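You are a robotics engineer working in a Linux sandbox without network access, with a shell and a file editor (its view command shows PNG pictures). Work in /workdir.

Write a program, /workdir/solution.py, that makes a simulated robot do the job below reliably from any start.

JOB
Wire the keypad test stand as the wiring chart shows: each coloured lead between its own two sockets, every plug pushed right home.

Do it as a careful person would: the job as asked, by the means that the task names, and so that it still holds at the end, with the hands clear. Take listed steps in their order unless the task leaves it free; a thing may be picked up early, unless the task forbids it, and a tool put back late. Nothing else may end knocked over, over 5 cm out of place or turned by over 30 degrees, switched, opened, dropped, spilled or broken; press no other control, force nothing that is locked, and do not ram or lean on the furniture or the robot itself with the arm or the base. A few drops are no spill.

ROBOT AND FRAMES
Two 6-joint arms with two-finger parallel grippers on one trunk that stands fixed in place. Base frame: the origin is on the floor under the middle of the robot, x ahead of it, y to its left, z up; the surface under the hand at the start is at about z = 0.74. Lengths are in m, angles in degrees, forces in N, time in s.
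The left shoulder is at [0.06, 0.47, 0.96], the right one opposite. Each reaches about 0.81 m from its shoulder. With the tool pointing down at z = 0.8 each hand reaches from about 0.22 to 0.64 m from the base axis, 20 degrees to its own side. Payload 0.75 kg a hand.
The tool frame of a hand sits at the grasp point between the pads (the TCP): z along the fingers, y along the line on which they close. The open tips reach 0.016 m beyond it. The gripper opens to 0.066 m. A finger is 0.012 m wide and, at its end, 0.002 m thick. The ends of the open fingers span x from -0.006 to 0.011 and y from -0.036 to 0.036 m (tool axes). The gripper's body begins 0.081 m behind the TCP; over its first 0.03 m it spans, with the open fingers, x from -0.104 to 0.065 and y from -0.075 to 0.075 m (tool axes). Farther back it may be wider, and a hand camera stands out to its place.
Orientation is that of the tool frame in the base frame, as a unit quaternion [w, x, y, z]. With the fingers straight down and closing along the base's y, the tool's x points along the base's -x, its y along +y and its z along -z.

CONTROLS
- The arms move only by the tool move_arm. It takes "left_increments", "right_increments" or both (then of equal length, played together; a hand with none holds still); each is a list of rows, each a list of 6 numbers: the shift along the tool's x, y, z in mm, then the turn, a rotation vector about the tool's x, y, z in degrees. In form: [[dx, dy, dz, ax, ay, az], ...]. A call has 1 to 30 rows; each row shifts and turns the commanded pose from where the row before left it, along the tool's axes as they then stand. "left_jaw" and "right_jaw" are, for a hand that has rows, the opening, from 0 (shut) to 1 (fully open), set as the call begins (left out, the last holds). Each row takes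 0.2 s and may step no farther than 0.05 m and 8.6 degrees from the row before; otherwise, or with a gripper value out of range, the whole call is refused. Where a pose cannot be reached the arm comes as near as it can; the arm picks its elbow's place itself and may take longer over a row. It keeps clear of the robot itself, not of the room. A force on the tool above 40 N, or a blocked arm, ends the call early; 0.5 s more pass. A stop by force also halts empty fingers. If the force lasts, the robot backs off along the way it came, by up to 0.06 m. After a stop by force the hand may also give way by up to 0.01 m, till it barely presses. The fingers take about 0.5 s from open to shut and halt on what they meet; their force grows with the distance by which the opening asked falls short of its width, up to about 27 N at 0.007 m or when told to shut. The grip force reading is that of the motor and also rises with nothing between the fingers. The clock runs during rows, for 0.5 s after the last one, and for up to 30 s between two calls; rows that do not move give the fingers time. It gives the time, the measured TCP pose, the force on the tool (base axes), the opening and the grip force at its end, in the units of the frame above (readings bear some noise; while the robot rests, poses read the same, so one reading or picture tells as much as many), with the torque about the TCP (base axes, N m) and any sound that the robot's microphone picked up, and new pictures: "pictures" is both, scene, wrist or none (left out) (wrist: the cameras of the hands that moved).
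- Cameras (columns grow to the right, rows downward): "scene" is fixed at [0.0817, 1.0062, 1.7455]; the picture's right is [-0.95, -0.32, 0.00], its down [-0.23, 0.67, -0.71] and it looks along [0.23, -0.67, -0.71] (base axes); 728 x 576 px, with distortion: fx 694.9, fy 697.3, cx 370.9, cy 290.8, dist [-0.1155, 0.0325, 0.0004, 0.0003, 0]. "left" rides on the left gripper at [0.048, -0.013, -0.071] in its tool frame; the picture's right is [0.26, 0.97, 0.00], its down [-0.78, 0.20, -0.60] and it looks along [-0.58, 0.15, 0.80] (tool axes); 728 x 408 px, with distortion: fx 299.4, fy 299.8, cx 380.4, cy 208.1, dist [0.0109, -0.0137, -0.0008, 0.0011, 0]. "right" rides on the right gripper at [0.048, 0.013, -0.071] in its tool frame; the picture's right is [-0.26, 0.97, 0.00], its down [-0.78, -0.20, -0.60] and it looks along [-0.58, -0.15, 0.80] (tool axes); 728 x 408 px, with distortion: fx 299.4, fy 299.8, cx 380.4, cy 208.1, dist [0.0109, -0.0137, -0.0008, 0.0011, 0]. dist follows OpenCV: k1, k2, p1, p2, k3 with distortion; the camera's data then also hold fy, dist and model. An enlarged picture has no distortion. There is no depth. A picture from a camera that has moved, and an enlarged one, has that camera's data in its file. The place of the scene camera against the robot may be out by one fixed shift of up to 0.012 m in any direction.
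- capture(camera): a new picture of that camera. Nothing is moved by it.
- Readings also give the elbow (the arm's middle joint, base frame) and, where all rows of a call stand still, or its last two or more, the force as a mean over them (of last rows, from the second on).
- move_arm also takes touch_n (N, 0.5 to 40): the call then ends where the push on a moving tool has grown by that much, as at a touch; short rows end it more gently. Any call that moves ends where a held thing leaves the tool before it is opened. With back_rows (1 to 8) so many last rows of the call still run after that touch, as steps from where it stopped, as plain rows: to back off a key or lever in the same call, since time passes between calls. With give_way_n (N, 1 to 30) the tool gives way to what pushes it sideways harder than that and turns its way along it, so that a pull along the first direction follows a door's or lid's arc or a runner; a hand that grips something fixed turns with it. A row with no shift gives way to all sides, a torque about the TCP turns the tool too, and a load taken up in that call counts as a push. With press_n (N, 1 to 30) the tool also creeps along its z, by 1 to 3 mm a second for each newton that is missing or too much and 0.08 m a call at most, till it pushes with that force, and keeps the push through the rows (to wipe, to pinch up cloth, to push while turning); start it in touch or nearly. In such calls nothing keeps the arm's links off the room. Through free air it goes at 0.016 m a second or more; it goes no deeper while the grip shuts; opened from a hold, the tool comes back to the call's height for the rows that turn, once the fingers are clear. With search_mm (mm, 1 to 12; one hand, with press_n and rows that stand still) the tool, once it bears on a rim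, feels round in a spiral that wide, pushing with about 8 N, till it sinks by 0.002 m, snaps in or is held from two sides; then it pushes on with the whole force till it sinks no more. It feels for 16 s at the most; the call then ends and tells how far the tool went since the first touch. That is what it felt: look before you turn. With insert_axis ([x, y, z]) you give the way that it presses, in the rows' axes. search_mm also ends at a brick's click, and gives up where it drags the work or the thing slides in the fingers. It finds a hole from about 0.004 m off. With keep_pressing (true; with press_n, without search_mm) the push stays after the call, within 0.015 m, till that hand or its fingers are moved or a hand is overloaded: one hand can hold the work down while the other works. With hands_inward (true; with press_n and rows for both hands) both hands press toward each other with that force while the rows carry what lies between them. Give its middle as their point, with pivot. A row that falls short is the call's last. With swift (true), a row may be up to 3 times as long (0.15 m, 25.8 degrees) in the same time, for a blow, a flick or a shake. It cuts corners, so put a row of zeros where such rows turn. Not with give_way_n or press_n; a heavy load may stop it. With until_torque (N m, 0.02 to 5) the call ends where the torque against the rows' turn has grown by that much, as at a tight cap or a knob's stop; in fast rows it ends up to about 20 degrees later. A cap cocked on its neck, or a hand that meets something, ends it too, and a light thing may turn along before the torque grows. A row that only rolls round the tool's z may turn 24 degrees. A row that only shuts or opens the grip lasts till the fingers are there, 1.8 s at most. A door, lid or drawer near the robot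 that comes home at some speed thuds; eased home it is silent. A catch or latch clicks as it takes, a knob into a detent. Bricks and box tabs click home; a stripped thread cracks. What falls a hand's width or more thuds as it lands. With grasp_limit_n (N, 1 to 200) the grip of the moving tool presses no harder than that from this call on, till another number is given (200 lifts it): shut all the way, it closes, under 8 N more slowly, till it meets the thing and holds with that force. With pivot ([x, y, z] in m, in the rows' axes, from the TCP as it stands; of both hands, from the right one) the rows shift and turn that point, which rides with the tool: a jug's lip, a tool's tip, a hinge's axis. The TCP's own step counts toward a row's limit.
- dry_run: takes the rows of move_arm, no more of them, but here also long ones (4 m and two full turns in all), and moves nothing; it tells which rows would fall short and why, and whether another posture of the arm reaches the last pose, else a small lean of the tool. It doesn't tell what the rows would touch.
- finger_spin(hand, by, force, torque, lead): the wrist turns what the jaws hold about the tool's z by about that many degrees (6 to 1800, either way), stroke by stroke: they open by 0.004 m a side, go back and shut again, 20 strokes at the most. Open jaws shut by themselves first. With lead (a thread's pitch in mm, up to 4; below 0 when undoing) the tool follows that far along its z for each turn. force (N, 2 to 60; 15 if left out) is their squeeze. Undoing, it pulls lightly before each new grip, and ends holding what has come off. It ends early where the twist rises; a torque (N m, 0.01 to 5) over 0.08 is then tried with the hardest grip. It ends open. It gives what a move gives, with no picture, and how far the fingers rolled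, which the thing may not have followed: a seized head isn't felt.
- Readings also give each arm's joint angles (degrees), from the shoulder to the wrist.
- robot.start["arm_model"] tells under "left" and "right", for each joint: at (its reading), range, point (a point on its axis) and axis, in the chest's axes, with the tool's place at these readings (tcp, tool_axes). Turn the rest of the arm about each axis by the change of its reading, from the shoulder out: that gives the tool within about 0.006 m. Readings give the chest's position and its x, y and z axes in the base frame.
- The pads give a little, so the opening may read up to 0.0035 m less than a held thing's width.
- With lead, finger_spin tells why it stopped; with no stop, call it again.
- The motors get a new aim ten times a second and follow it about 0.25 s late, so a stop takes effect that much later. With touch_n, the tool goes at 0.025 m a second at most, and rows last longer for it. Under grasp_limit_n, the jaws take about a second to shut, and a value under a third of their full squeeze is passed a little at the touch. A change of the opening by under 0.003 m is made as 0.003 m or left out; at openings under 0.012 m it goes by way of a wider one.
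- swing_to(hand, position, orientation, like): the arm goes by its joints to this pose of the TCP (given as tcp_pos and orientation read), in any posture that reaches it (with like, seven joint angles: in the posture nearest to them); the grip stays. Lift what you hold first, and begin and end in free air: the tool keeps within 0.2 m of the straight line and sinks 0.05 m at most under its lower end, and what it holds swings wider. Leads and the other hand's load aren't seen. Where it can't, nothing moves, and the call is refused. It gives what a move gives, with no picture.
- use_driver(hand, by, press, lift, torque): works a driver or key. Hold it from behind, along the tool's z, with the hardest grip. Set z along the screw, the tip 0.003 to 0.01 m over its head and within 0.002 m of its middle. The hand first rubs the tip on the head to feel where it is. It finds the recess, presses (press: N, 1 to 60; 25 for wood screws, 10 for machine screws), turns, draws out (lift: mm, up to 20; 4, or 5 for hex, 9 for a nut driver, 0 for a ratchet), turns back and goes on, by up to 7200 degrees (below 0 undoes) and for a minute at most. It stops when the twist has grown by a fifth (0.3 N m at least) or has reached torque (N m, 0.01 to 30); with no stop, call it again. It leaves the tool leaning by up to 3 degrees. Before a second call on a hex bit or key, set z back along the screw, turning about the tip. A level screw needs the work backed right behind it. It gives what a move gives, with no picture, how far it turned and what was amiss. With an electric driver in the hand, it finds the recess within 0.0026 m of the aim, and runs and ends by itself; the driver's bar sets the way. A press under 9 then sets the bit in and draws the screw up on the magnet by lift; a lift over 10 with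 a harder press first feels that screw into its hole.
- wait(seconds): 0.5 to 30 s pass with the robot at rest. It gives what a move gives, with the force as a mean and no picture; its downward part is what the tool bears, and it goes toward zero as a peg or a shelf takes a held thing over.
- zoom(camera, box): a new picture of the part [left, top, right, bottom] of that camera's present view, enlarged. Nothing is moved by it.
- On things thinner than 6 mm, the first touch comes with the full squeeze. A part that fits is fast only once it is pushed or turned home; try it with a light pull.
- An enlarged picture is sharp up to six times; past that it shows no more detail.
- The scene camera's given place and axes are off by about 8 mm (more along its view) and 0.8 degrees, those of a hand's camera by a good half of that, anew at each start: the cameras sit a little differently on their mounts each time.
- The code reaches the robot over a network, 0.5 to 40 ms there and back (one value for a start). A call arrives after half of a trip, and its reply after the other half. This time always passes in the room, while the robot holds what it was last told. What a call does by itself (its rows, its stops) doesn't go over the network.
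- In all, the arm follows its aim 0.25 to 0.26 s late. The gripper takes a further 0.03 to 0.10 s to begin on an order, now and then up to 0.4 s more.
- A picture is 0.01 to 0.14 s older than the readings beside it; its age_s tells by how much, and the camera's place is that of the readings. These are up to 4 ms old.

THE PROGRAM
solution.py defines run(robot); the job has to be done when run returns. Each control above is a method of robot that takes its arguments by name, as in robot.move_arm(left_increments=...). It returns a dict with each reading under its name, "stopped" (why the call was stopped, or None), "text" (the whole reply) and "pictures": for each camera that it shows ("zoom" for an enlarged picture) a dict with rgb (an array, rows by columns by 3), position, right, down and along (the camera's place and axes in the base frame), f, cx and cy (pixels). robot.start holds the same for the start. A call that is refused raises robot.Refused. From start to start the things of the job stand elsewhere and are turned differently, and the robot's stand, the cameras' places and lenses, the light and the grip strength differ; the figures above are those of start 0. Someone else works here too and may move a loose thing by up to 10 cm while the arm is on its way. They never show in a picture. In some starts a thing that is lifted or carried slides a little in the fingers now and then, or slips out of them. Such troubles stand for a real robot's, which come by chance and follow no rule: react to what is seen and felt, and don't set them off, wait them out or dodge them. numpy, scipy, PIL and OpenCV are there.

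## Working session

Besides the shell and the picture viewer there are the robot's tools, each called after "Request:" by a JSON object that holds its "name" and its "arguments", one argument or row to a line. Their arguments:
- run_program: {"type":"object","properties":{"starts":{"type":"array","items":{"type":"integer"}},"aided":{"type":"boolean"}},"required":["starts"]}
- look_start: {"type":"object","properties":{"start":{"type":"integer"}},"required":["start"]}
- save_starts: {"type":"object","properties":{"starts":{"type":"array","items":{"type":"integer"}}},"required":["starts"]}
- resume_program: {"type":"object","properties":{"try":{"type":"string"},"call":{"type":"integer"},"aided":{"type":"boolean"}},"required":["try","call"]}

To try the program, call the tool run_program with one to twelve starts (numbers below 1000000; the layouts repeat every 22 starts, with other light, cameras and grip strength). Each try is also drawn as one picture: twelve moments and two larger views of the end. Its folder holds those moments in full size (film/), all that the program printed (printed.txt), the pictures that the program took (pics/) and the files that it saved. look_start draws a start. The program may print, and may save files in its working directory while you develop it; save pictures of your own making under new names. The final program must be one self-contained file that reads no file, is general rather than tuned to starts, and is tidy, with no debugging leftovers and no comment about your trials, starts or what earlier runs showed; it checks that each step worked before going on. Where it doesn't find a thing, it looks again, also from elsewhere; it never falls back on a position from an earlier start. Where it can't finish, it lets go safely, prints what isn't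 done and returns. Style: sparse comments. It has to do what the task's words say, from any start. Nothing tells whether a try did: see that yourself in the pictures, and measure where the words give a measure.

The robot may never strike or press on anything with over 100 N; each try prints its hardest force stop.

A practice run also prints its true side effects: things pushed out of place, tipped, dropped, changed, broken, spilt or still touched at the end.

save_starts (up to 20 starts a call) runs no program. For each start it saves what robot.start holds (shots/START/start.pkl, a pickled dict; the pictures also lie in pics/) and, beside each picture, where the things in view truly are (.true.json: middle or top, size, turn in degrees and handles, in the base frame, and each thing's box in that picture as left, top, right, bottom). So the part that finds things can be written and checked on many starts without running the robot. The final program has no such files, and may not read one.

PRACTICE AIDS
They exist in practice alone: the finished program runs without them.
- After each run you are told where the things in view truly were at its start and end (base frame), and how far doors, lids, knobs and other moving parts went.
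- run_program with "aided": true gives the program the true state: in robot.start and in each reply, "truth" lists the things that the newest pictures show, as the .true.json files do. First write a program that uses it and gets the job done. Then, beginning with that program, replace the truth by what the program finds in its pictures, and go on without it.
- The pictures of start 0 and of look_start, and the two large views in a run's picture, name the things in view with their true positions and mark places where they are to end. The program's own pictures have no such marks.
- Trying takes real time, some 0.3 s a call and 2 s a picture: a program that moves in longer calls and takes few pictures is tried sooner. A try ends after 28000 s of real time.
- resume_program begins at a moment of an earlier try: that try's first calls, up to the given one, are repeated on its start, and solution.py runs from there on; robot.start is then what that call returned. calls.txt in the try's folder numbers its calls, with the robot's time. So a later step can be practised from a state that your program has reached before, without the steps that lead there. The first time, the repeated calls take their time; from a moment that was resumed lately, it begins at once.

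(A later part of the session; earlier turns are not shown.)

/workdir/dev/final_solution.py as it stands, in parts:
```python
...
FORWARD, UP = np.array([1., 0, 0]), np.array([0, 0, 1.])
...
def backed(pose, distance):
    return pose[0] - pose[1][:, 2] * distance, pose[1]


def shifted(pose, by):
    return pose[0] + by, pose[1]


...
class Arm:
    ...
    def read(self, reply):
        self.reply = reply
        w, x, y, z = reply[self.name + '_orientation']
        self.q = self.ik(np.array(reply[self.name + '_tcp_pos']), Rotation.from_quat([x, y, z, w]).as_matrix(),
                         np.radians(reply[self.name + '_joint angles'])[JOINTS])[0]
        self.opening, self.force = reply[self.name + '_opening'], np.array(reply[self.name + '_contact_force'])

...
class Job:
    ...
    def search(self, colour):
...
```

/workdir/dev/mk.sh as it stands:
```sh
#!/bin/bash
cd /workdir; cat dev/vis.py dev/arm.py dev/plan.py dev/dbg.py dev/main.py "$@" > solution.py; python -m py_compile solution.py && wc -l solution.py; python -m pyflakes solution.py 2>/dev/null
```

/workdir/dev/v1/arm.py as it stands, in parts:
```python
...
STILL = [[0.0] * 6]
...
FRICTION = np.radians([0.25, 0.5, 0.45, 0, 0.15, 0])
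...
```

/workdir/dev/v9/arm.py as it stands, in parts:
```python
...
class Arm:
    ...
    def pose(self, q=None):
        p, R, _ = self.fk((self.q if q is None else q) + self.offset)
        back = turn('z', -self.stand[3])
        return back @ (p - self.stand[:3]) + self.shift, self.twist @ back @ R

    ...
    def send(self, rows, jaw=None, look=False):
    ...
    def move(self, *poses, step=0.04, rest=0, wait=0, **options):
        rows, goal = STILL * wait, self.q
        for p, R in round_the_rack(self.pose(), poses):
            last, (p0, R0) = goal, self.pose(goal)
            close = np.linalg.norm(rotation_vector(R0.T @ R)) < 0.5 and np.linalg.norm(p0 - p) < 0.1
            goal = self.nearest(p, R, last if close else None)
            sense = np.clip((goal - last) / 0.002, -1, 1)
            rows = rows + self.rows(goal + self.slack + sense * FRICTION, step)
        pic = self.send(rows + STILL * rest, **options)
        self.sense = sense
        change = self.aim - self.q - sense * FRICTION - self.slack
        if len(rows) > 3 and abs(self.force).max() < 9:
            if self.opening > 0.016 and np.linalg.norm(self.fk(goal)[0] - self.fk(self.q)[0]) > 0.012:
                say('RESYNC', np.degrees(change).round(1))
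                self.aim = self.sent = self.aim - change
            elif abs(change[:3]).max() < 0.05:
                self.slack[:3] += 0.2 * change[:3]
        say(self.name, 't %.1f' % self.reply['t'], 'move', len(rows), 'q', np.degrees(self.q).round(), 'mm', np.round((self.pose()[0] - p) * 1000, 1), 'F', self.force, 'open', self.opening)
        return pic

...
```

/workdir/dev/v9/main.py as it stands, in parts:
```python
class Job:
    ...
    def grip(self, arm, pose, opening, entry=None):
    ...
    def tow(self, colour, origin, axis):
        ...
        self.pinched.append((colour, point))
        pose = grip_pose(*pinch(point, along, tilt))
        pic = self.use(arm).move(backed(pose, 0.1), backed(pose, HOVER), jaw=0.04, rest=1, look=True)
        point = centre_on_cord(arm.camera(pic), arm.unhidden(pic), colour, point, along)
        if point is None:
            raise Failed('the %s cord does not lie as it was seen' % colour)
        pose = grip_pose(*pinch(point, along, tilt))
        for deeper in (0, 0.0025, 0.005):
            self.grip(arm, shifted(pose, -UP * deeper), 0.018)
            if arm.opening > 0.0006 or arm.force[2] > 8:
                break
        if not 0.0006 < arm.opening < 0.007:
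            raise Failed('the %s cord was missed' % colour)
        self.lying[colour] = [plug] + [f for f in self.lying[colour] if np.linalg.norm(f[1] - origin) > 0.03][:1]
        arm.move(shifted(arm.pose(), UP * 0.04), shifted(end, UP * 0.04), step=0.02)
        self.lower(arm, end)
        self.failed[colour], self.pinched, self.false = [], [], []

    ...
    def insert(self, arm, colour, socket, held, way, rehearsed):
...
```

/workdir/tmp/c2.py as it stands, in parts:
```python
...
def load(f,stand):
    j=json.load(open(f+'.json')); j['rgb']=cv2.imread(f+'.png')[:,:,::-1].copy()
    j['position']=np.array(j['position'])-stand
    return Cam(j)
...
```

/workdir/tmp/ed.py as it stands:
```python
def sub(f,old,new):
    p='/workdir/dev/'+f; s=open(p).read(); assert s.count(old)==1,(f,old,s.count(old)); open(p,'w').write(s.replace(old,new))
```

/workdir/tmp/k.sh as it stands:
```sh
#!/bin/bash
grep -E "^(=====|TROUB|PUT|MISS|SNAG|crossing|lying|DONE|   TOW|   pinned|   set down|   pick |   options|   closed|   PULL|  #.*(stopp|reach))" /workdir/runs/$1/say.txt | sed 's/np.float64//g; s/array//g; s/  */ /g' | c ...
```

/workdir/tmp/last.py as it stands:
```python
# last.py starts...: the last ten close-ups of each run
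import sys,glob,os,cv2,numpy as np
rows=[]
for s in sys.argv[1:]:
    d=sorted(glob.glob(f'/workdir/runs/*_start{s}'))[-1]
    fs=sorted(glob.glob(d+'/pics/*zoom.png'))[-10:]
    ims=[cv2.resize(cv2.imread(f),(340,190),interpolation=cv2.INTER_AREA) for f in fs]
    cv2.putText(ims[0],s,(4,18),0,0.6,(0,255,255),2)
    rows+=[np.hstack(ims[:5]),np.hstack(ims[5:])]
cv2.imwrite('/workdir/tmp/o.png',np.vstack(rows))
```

```bash
cd /workdir; for s in 101 113; do echo "#### $s"; grep -B7 -A3 "^  #.*passed its limit" runs/042_start$s/say.txt | sed 's/np.float64//g; s/array//g; s/  */ /g' | cut -c1-170; done
```

```text
#### 101
left t 95.5 move 11 q [ 43. 11. 133. -20. 38. 108.] mm [ 1. 1.2 -0.5] F [ 0.9 -0.6 1.3] open 0.0395
 plugs red [(1.25, [-0.142, 0.185], 50)]
 lying Fit(count=np.int64(174), share=(0.9508196721311475), origin=([-0.1323, 0.1963, 0.0075]), axis=([ 0.662 , 0.7492, -0.0206]))
 pick [-0.1323 0.1963 0.0075] [ 0.662 0.749 -0.021] ahead -0.007 0.028 crowd 0.04 -> 0.01
left t 97.3 creep 4 mm [ 0.3 -0.7 1.6] F [ 1.1 -1. 0.9] open 0.0274
left t 99.0 creep 5 mm [-4.3 -5.1 -0.6] F [-4.9 -3.3 12.8] open 0.0277
left t 100.0 creep 2 mm [-4.3 -5.5 1.4] F [-11.9 -7. 19.3] open 0.0281
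 #67 move_arm ['stopped in row 1 (left hand): the force on the tool passed its limit at 41 N (the readings are from after the stop); the commanded pose is now the measure
TROUBLE stopped in row 1 (left hand): the force on the tool passed its limit at 41 N (the readings are from after the stop); the commanded pose is now the measured one 
left t 102.5 move 6 q [ 42. 3. 133. -17. 46. 100.] mm [-2.2 0.9 -2.8] F [-0.3 1.1 -1.3] open 0.0239

--
left t 217.4 move 7 q [ 23. 11. 132. -18. 30. 61.] mm [-0.7 -1.6 -0.2] F [1.3 0.1 1.3] open 0.0399
 plugs black [(1.05, [-0.076, 0.249], 25)]
 lying Fit(count=np.int64(177), share=(0.9414893617021277), origin=([-0.0633, 0.2575, 0.0062]), axis=([0.8891, 0.4559, 0.041 ]))
 pick [-0.0633 0.2575 0.0062] [0.889 0.456 0.041] ahead 0.007 0.028 crowd 0.08 -> 0.01
left t 219.1 creep 4 mm [ 1.4 -1.2 0.1] F [-0.6 0.6 0.4] open 0.0281
left t 220.7 creep 5 mm [0.8 1.9 1.9] F [ 1.9 0.6 -1.3] open 0.0281
left t 221.7 creep 2 mm [0.4 0.3 3.4] F [-7.2 2.8 20.2] open 0.0289
 #156 move_arm ['stopped in row 1 (left hand): the force on the tool passed its limit at 40 N (the readings are from after the stop); the commanded pose is now the measur
TROUBLE stopped in row 1 (left hand): the force on the tool passed its limit at 40 N (the readings are from after the stop); the commanded pose is now the measured one 
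left t 224.4 move 7 q [ 21. 4. 131. -15. 40. 59.] mm [-1.9 2.1 -2.3] F [ 0.4 1.3 -2.2] open 0.0243

#### 113
 options [(3.11, [-0.179, 0.267], 1, 'left', 10, True), (5.25, [-0.179, 0.267], 5, 'left', 10, True), (2.29, [-0.149, 0.182], 1, 'left', 15, True), (1.21, [-0.149, 0.182]
left t 412.2 move 8 q [ 33. 14. 127. -19. 33. 73.] mm [-0.7 0.8 2.4] F [ 0.5 -0.5 2.2] open 0.04
 plugs black [(1.2, [-0.165, 0.174], 20), (0.87, [-0.21, 0.249], -170)]
 lying Fit(count=np.int64(168), share=(0.8936170212765957), origin=([-0.1497, 0.1817, 0.0047]), axis=([0.9445, 0.3276, 0.0233]))
 pick [-0.1497 0.1817 0.0047] [0.945 0.328 0.023] ahead -0.014 0.021 crowd 0.26 -> 0.02
left t 414.1 creep 4 mm [-0.4 -2.4 0.3] F [-2.5 0.5 1.6] open 0.021
left t 415.9 creep 6 mm [-11.2 -6.9 -0.7] F [-20.9 2.5 21.1] open 0.02
 #256 move_arm ['stopped in row 3 (left hand): the force on the tool passed its limit at 44 N (the readings are from after the stop); the commanded pose is now the measur
TROUBLE stopped in row 3 (left hand): the force on the tool passed its limit at 44 N (the readings are from after the stop); the commanded pose is now the measured one 
left t 419.0 move 7 q [ 35. 8. 125. -15. 41. 69.] mm [-2.2 -1.3 -0.7] F [-0.5 -0.9 -1.8] open 0.0243
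```

```bash
cd /workdir; python tmp/last.py 113; python - <<'E'
import cv2,glob,numpy as np
fs=sorted(glob.glob('/workdir/runs/042_start113/film/*')); print([f.split('/')[-1] for f in fs])
a=cv2.imread('/workdir/tmp/o.png'); ims=[cv2.imread(f) for f in fs[-2:]]
ims=[cv2.resize(i,(850,int(i.shape[0]*850/i.shape[1]))) for i in ims]; h=min(i.shape[0] for i in ims)
cv2.imwrite('/workdir/tmp/o.png',np.vstack([a,np.hstack([i[:h] for i in ims])]))
E
grep seated runs/042_start113/say.txt | cut -c1-130
```

```text
['00_0s.png', '01_28s.png', '02_50s.png', '03_87s.png', '04_114s.png', '05_142s.png', '06_179s.png', '07_231s.png', '08_286s.png', '09_392s.png', '10_486s.png', '11_568s.png']
   seated 2 green left 15 0 0.00 [0. 0. 0.] [1. 0. 0.] gap 1.2 0.44 call 220
   seated 0 red left 15 124 0.93 [ 0.7  0.1 -0.8] [ 1.    -0.003 -0.03 ] gap 0.0 0.50 call 360
   seated 1 black left 15 85 0.66 [ 0.3 -0.   0.2] [0.999 0.002 0.046] gap -0.6 0.50 call 362
   seated 2 green left 15 122 0.92 [ 0.3  0.  -0.4] [ 1.     0.011 -0.01 ] gap 0.0 0.50 call 364
   seated 3 red left 15 166 0.90 [ 1.3  0.7 -1. ] [ 1.    -0.007  0.014] gap -0.2 0.50 call 366
   seated 4 green left 15 151 0.82 [ 1.5  0.8 -1.6] [ 0.999 -0.018  0.043] gap 0.0 0.50 call 368
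   seated 5 black left 15 129 0.68 [-0.3  0.5  3.8] [ 0.989 -0.023  0.143] gap -2.4 0.37 call 370
   seated 6 blue left 20 142 0.81 [-0.1  0.3  0.3] [ 1.     0.007 -0.015] gap -0.4 0.50 call 372
   seated 7 yellow left 20 137 0.94 [-1.2  0.8  0.6] [ 1.    -0.002 -0.007] gap -0.4 0.50 call 374
   seated 8 yellow left 25 156 0.94 [-1.8  0.9  0.4] [ 1.    -0.001  0.001] gap -0.4 0.50 call 376
   seated 9 blue right 20 167 0.95 [0.4 1.7 2.9] [ 0.999 -0.016 -0.043] gap -0.4 0.43 call 379
```

View /workdir/tmp/o.png

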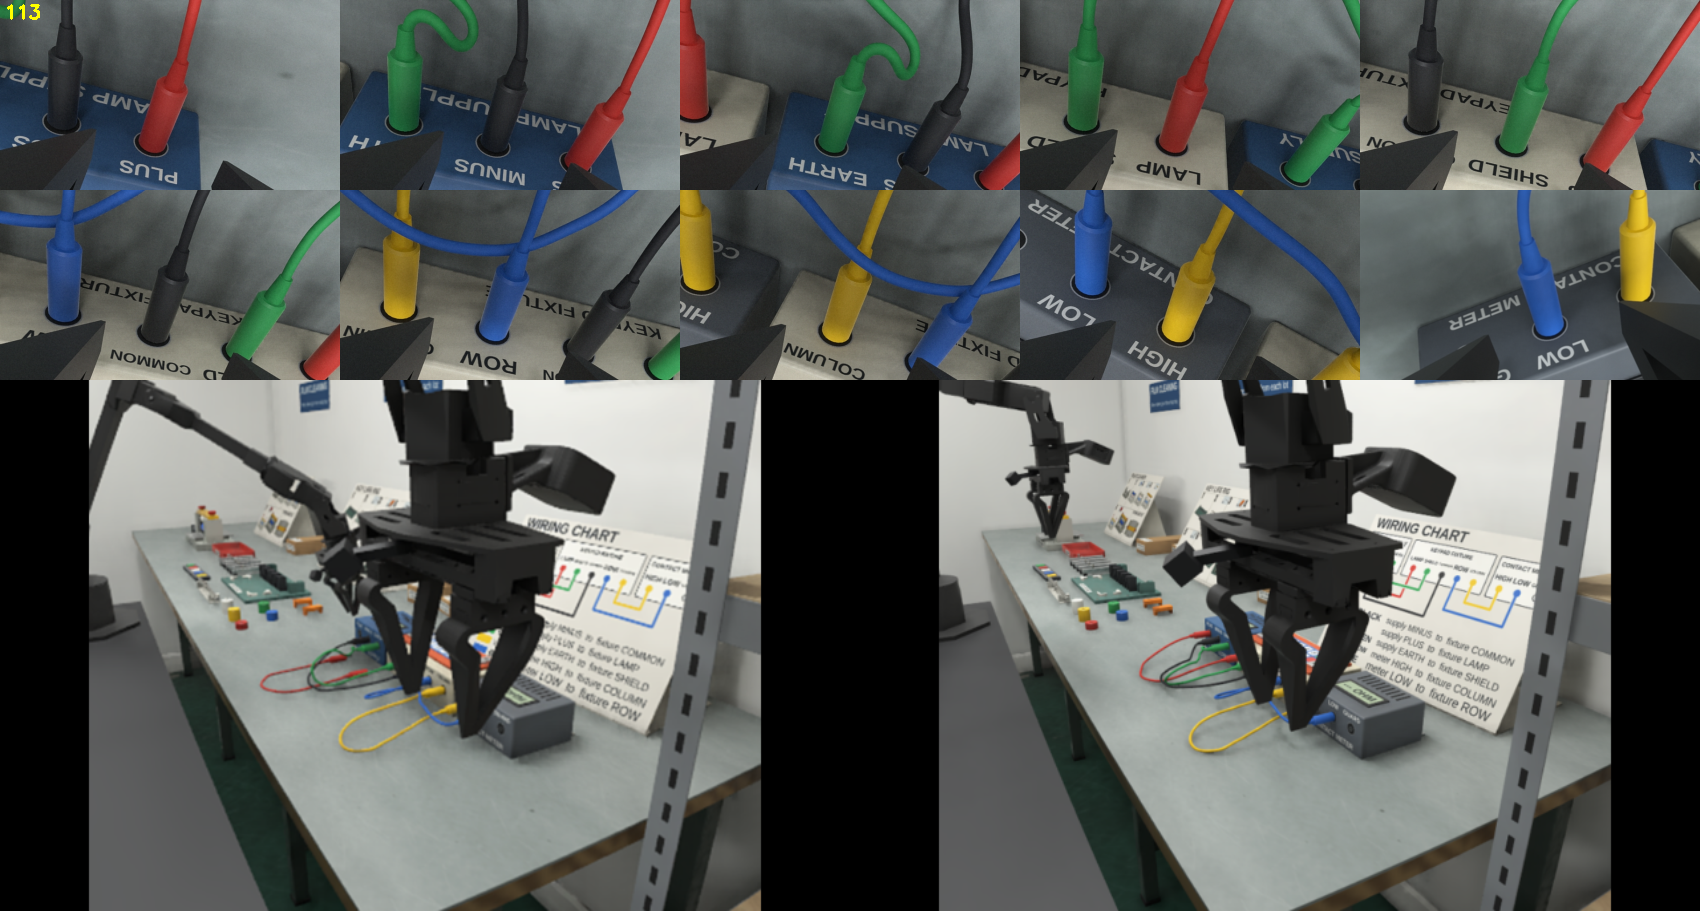

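```bash
cd /workdir; cat > tmp/g1.py <<'E'
import glob,re,numpy as np
np.set_printoptions(precision=1,suppress=True,linewidth=200)
num=lambda s:np.array([float(x) for x in s.split()])
rows=[]
for f in sorted(glob.glob('/workdir/runs/03[349]*/say.txt')+glob.glob('/workdir/runs/04*/say.txt')):
    L=open(f).read().split('\n')
    for i,l in enumerate(L):
        if l.startswith('   pick ['):
            ahead=float(re.search(r'ahead (\S+)',l).group(1)); z=num(re.search(r'\[([^\]]*)\]',l).group(1))[2]
            steps=[];j=i+1
            while ' creep ' in L[j]:
                m=re.search(r'mm \[([^\]]*)\] F \[([^\]]*)\]',L[j]); steps.append((num(m.group(1)),num(m.group(2)))); j+=1
            q=[x for x in L[max(0,i-5):i] if ' move ' in x]
            q=num(re.search(r'q \[([^\]]*)\]',q[-1]).group(1)) if q else np.zeros(6)
            if steps: rows.append((f.split('/')[3],ahead,z,steps,L[j].strip()[:60],q))
print(len(rows))
F=np.array([max(s[1][2] for s in r[3]) for r in rows]); A=np.array([r[1]!=0 for r in rows])
print('plain',(~A).sum(),np.percentile(F[~A],[5,25,50,75,90,95,99,100])); print('entry',A.sum(),np.percentile(F[A],[5,25,50,75,90,95,100]))
for r,f in zip(rows,F):
    if f>11.5: print(r[0][:3]+'/'+r[0][9:],r[1],round(r[2]*1000,1),int(r[5][2]),*[f'{e}{F}' for e,F in r[3][1:]],r[4][:40])
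E
python tmp/g1.py
```

```text
275
plain 249 [ 1.   2.1  4.6  7.2 11.4 14.4 17.4 23.1]
entry 26 [ 1.4  2.1  5.8  9.3 19.8 20.9 21.2]
033/64 0.0 8.0 126 [-1.1 -0.9  2.9][-10.7   4.7  16.1] closed 0.0116 32.8 [-1.3543 -6.7758  2.2
033/64 0.0 7.4 124 [ 0.6 -2.4  3.3][-12.   -2.   17.1] closed 0.0108 32.6 [0.5962 0.8053 2.7578
033/65 0.0 6.0 123 [-0.2  0.5  2.5][-10.1   3.7  14.3] closed 0.0115 32.6 [ 1.0219 -1.2958  2.0
033/65 0.0 6.0 126 [-0.6 -1.2  2.1][-2.5 -2.1 14.5] closed 0.011 33.0 [-2.6811  2.0256  1.34
033/67 0.0 5.6 130 [ 0.5 -1.6  2.3][-11.8  -0.8  15.7] closed 0.011 33.0 [ 2.0803 -1.6741  1.44
033/68 0.0 5.9 120 [-0.7 -0.3  2.3][-9.5  0.2 12.3] closed 0.0112 25.9 [0.2284 3.5648 1.4291
033/69 -0.014 5.0 126 [-7.5 -5.2 -0.7][-11.2   0.2  10.2] [-3.4 -6.4  1.1][-20.4  -0.9  21.2] closed 0.0116 32.8 [ 8.0774 -0.0622  0.4
033/71 0.0 6.3 134 [-0.  -1.7  2.2][-9.4  2.  13.4] closed 0.0116 33.2 [1.3762 0.7633 1.4324
033/72 0.0 3.1 113 [-1.4  1.4  3. ][-5.6  9.3 12.6] closed 0.0108 32.5 [3.2874 1.5932 2.1637
033/73 0.0 5.4 126 [-0.2 -0.5  1.9][-10.8   2.   12.2] closed 0.0114 33.0 [ 0.8926 -1.3996  1.6
033/75 0.0 4.5 91 [-1.4 -1.8  5.5][-10.3   6.6  12.3] closed 0.0116 32.1 [-0.6645 -5.3845  4.9
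033/75 0.0 6.9 134 [0.8 0.6 4.4][-9.7  7.2 23.1] closed 0.0116 32.2 [-2.7632 -7.4502  3.5
033/75 0.0 5.1 128 [-0.  -1.6  3. ][-11.   -1.   16.3] closed 0.0112 32.1 [ 1.9891 -1.815   2.2
039/88 0.0 7.0 115 [-0.1 -2.1  2.6][-9.4 -2.  13.7] closed 0.011 32.7 [ 2.5921 -2.8186  2.01
039/89 0.0 5.4 81 [-1.7  1.5  6.9][-12.5  15.7  18.2] closed 0.011 33.3 [-3.9556 -6.5384  6.16
039/89 0.0 6.6 123 [-1.4 -1.4  3. ][-11.    0.   16.7] closed 0.0114 32.7 [-0.4937 -0.2587  2.1
039/90 0.0 5.6 123 [1.3 0.9 1.9][-6.   4.7 11.8] closed 0.0116 32.9 [-0.832  -4.416   0.9
039/91 -0.021 4.9 122 [-1.6  0.2 -0.1][-4.3  1.   2.5] [-1.8  0.1  1.8][-12.8   6.3  13.7] closed 0.0112 32.9 [ 2.1795 -4.4428  1.3
039/92 -0.028 4.2 97 [-8.4 -1.  -1.4][-10.3   6.    9.5] [-4.1 -4.2  1. ][-12.6   7.   13.4] closed 0.0108 32.5 [ 5.4546 -3.066   0.5
039/93 0.0 6.1 134 [-0.8 -1.   2.1][-10.3   2.3  17.3] closed 0.0116 30.3 [ 0.7623 -1.0021  1.2
039/93 0.0 5.4 120 [-1.6  0.5  3.1][-10.7   5.6  16.6] closed 0.0109 29.9 [ 0.752  -1.6265  2.0
039/94 0.0 4.4 114 [0.4 1.1 2.8][-4.2  9.5 11.7] closed 0.0109 31.7 [4.9891 0.7978 1.9519
039/94 0.0 6.9 126 [0.9 1.5 1.5][-7.9  4.8 12.1] closed 0.0115 31.8 [-1.1322 -4.5229  0.6
039/94 0.0 6.8 121 [-0.8 -0.4  1.9][-9.4 -1.8 11.8] closed 0.0108 31.7 [0.2301 1.3825 1.1875
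039/98 0.0 7.3 131 [ 0.6 -0.9  4. ][-1.1  1.3  1.5] [ 1.1 -0.5  2.5][-6.1  2.3 15. ] closed 0.0115 33.3 [ 1.6342 -0.5241  1.6
039/98 0.0 7.0 130 [ 0.9 -1.1  2.2][-8.6 -1.5 11.6] closed 0.0109 33.1 [1.0565 0.1136 1.6794
042/101 -0.007 7.5 133 [-4.3 -5.1 -0.6][-4.9 -3.3 12.8] [-4.3 -5.5  1.4][-11.9  -7.   19.3] #67 move_arm ['stopped in row 1 (left ha
042/101 0.007 6.2 132 [0.8 1.9 1.9][ 1.9  0.6 -1.3] [0.4 0.3 3.4][-7.2  2.8 20.2] #156 move_arm ['stopped in row 1 (left h
042/101 0.0 6.4 132 [ 1.  -2.   3.2][-7.8  0.9 15. ] closed 0.0114 33.0 [-0.5371  2.9599  2.3
042/101 0.0 6.4 138 [0.4 0.  3.5][-1.6 -4.  17.4] closed 0.011 33.0 [-3.1915  7.6603  2.62
042/113 -0.014 4.7 127 [-11.2  -6.9  -0.7][-20.9   2.5  21.1] #256 move_arm ['stopped in row 3 (left h
```

```bash
cd /workdir; python - <<'E'
import pickle,numpy as np
np.set_printoptions(precision=1,suppress=True,linewidth=200)
log=pickle.load(open('runs/042_start101/calls.pkl','rb'))
prev=None
for i,(n,name,kw,r) in enumerate(log):
    if name=='move_arm' and kw.get('left_jaw')==0 and len(kw['left_increments'])==1:
        p=log[i-1][3]; nx=log[i+1][3]
        print(n,'F',np.array(p['left_contact_force']),'->',np.array(r['left_contact_force']),'dp',(np.array(r['left_tcp_pos'])-p['left_tcp_pos'])*1000,'z',round(p['left_tcp_pos'][2],4),'dt',round(r['t']-p['t'],1),[l for l in r['text'].split('\n') if l and not l.startswith(('left','right','chest','t:'))])
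E
grep -n "def grip" -A14 dev/main.py; grep -n "def creep" -A22 dev/arm.py
```

```text
33 F [-7.5  2.5  8.6] -> [-3.8  3.3  8.5] dp [ 0.8  3.4 -0.1] z 0.7587 dt 0.9 []
56 F [-8.1  0.5 24.4] -> [-8.7  3.2 26.7] dp [-0.7  2.1 -0.1] z 0.7572 dt 0.9 []
67 F [-11.9  -7.   19.3] -> [0.  0.7 0.7] dp [-1.8  5.3 -0.2] z 0.7581 dt 0.8 ['stops so far: 1, the hardest at 41 N', 'stopped in row 1 (left hand): the force on the tool passed its limit at 41 N (the readings are from after the stop); the commanded pose is now the measured one']
75 F [-6.5 -1.   7.1] -> [-8.9  1.7 11.4] dp [-2.   3.7 -0.2] z 0.7582 dt 0.9 ['stops so far: 1, the hardest at 41 N']
102 F [-6.5  4.2 10.7] -> [-5.8  6.5  9.7] dp [ 1.7  1.8 -0.3] z 0.7598 dt 1.0 ['stops so far: 1, the hardest at 41 N']
124 F [-5.5  7.1  8.3] -> [-6.   4.1  5.6] dp [-1.  -3.  -0.1] z 0.7584 dt 1.0 ['stops so far: 1, the hardest at 41 N']
145 F [-6.8  1.3 14. ] -> [-2.5 -1.  10.9] dp [ 3.3 -2.6  0.5] z 0.7614 dt 0.9 ['stops so far: 1, the hardest at 41 N']
156 F [-7.2  2.8 20.2] -> [-2.5 -0.2  8.7] dp [-0.9  2.8  0.1] z 0.7572 dt 0.7 ['stops so far: 2, the hardest at 41 N', 'stopped in row 1 (left hand): the force on the tool passed its limit at 40 N (the readings are from after the stop); the commanded pose is now the measured one']
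163 F [-7.8  0.9 15. ] -> [-11.5   2.7  21.2] dp [-1.6  5.  -0.2] z 0.7573 dt 0.9 ['stops so far: 2, the hardest at 41 N']
199 F [-1.6 -4.  17.4] -> [-5.   5.5 17.1] dp [-3.7  7.8 -0.2] z 0.7569 dt 1.0 ['stops so far: 2, the hardest at 41 N']
234 F [-2.9  2.8  0.6] -> [-0.2 -0.5  0.7] dp [ 1.3 -1.5  0.4] z 0.7605 dt 0.9 ['stops so far: 2, the hardest at 41 N']
330:    def grip(self, arm, pose, opening, entry=None):
331-        if entry:
332-            arm.creep(backed(entry, 0.035), backed(entry, 0.016), jaw=opening, step=0.012, rest=0)
333-            arm.creep(backed(entry, 0.0015), backed(pose, 0.0015), step=0.006, rest=0)
334-        else:
335-            arm.creep(backed(pose, 0.016), jaw=opening, step=0.012, rest=0)
336-        arm.creep(backed(pose, -0.0007), step=0.006, rest=0)
337-        if (arm.pose()[0] - pose[0])[2] > 0.001 and arm.force[2] < 4:
338-            arm.creep(backed(pose, -0.001), rest=0)
339-        arm.send(STILL, jaw=0)
340-        say('   closed', arm.opening, arm.reply[arm.name + '_grasp_force'], (arm.pose()[0] - pose[0]) * 1000)
341-
342-    def pick(self, arm, colour, origin, axis, tilt, may_tow):
343-        """Returns how the plug is held and the way up from the table, or nothing where it had better be towed first."""
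344-        origin, axis, cam, mask = self.hover(arm, colour, origin, axis, tilt)
165:    def creep(self, *poses, step=0.005, rest=1, **options):
166-        rows, goal = [], self.q
167-        middle = self.aim - self.q - self.sense * FRICTION
168-        for p, R in poses:
169-            last, goal = goal, self.joints(p, R, goal)[0]
170-            self.sense = np.where(abs(goal - last) > 0.001, np.sign(goal - last), self.sense)
171-            rows += self.rows(goal + middle + self.sense * FRICTION, step)
172-        pic = self.send(rows + STILL * rest, **options)
173-        say(self.name, 't %.1f' % self.reply['t'], 'creep', len(rows), 'mm', np.round((self.pose()[0] - p) * 1000, 1), 'F', self.force, 'open', self.opening)
174-        return pic
175-
176-    def shove(self, goal):
177-        """Aims beyond what the hand bears on. A stop only takes the load off, so it is made once more."""
178-        for _ in range(2):
179-            try:
180-                return self.send(self.rows(goal, 0.045))
181-            except Failed as stop:
182-                if 'blocked' not in str(stop) or 'snap' in self.heard:
183-                    return
184-
185-    def zoom(self, points, pad, cam=None):
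186-        uv = (cam or self.camera()).px(np.array(points))
187-        width = np.clip(((np.ptp(uv, axis=0) + 2 * pad) * [1, 728 / 408]).max(), 122, 720)
```

```bash
cd /workdir; python - <<'E'
import sys; sys.path.insert(0,'tmp')
from ed import sub
sub('arm.py',"""    def creep(self, *poses, step=0.005, rest=1, **options):
        rows, goal = [], self.q
        middle = self.aim - self.q - self.sense * FRICTION
""","""    def sag(self):
        return self.aim - self.q - self.sense * FRICTION

    def creep(self, *poses, step=0.005, rest=1, **options):
        rows, goal, sag = [], self.q, self.sag()
""")
sub('arm.py',"self.rows(goal + middle + self.sense * FRICTION, step)","self.rows(goal + sag + self.sense * FRICTION, step)")
sub('arm.py',"change = self.aim - self.q - sense * FRICTION - self.slack","change = self.sag() - self.slack")
sub('arm.py',"""    def shove(self, goal):""","""    def ease(self, sag):
        \"\"\"Takes the load off a hand that has come down on something. Returns whether it had.\"\"\"
        loaded = self.force[2] > 8
        if loaded:
            self.sense = np.zeros(6)
            self.send(self.rows(self.q + sag, 0.02))
            say('   eased', self.force)
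        return loaded

    def shove(self, goal):""")
sub('main.py',"""        if entry:
            arm.creep(backed(entry, 0.035), backed(entry, 0.016), jaw=opening, step=0.012, rest=0)
            arm.creep(backed(entry, 0.0015), backed(pose, 0.0015), step=0.006, rest=0)
        else:
            arm.creep(backed(pose, 0.016), jaw=opening, step=0.012, rest=0)
""","""        above = [backed(entry, 0.035), backed(entry, 0.016)] if entry else [backed(pose, 0.016)]
        arm.creep(*above, jaw=opening, step=0.012, rest=0)
        sag = arm.sag()
        if entry:
            arm.creep(backed(entry, 0.003), backed(pose, 0.003), step=0.006, rest=0)
            if arm.ease(sag):
                arm.creep(shifted(arm.pose(), UP * 0.004), backed(pose, 0.007), step=0.006, rest=0)
""")
sub('main.py',"""        arm.send(STILL, jaw=0)
        say('   closed', arm.opening, arm.reply[arm.name + '_grasp_force'], (arm.pose()[0] - pose[0]) * 1000)
""","""        touched = arm.ease(sag)
        arm.send(STILL, jaw=0)
        say('   closed', arm.opening, arm.reply[arm.name + '_grasp_force'], (arm.pose()[0] - pose[0]) * 1000, 'F', arm.force)
        return touched
""")
sub('main.py',"""            self.grip(arm, shifted(pose, -UP * deeper), 0.018)
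            if arm.opening > 0.0006 or arm.force[2] > 8:
""","""            touched = self.grip(arm, shifted(pose, -UP * deeper), 0.018)
            if touched or arm.opening > 0.0006:
""")
E
grep -n "self.sense = sense" -B2 -A8 dev/arm.py; grep -n "def lower" -A6 dev/main.py; grep -h -A0 "creep" runs/042_start101/say.txt | awk '{print}' | grep -E "F \[.* (1[5-9]|[23][0-9])\.[0-9 ]*\]" | wc -l; python - <<'E'
# largest force readings of free moves, by the log line that follows
import glob,re,numpy as np,collections
for f in sorted(glob.glob('/workdir/runs/039*/say.txt')+glob.glob('/workdir/runs/042*/say.txt')):
    L=open(f).read().split('\n')
    for i,l in enumerate(L):
        m=re.search(r'(move|creep) .*mm \[([^\]]*)\] F \[([^\]]*)\] open (\S+)',l)
        if m:
            F=np.array(m.group(3).split(),float)
            if np.linalg.norm(F)>19 and not re.match(r'\s*(closed|tip)',L[i+1]) : print(f.split('/')[3],re.sub(' +',' ',l)[:110],'|',re.sub(' +',' ',L[i+1])[:40])
E
```

```text
152-            rows = rows + self.rows(goal + self.slack + sense * FRICTION, step)
153-        pic = self.send(rows + STILL * rest, **options)
154:        self.sense = sense
155-        change = self.sag() - self.slack
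156-        if len(rows) > 3 and abs(self.force).max() < 9:
157-            if self.opening > 0.016 and np.linalg.norm(self.fk(goal)[0] - self.fk(self.q)[0]) > 0.012:
158-                say('RESYNC', np.degrees(change).round(1))
159-                self.aim = self.sent = self.aim - change
160-            elif abs(change[:3]).max() < 0.05:
161-                self.slack[:3] += 0.2 * change[:3]
162-        say(self.name, 't %.1f' % self.reply['t'], 'move', len(rows), 'q', np.degrees(self.q).round(), 'mm', np.round((self.pose()[0] - p) * 1000, 1), 'F', self.force, 'open', self.opening)
411:    def lower(self, arm, pose):
412-        arm.move(shifted(pose, UP * 0.016), step=0.02)
413-        arm.creep(shifted(pose, UP * 0.003), step=0.006, rest=0)
414-        self.let_go(arm)
415-
416-    def put_back(self, arm, way):
417-        """Goes back the way it came, which also undoes a loop that was caught on the way."""
5
042_start101 left t 100.0 creep 2 mm [-4.3 -5.5 1.4] F [-11.9 -7. 19.3] open 0.0281 |  #67 move_arm ['stopped in row 1 (left h
042_start101 left t 221.7 creep 2 mm [0.4 0.3 3.4] F [-7.2 2.8 20.2] open 0.0289 |  #156 move_arm ['stopped in row 1 (left 
042_start113 left t 415.9 creep 6 mm [-11.2 -6.9 -0.7] F [-20.9 2.5 21.1] open 0.02 |  #256 move_arm ['stopped in row 3 (left 
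```

```bash
cd /workdir; bash dev/mk.sh; mkdir -p dev/v10; cp dev/{vis,arm,plan,dbg,main}.py dev/v10/
```

```text
1687 solution.py
```

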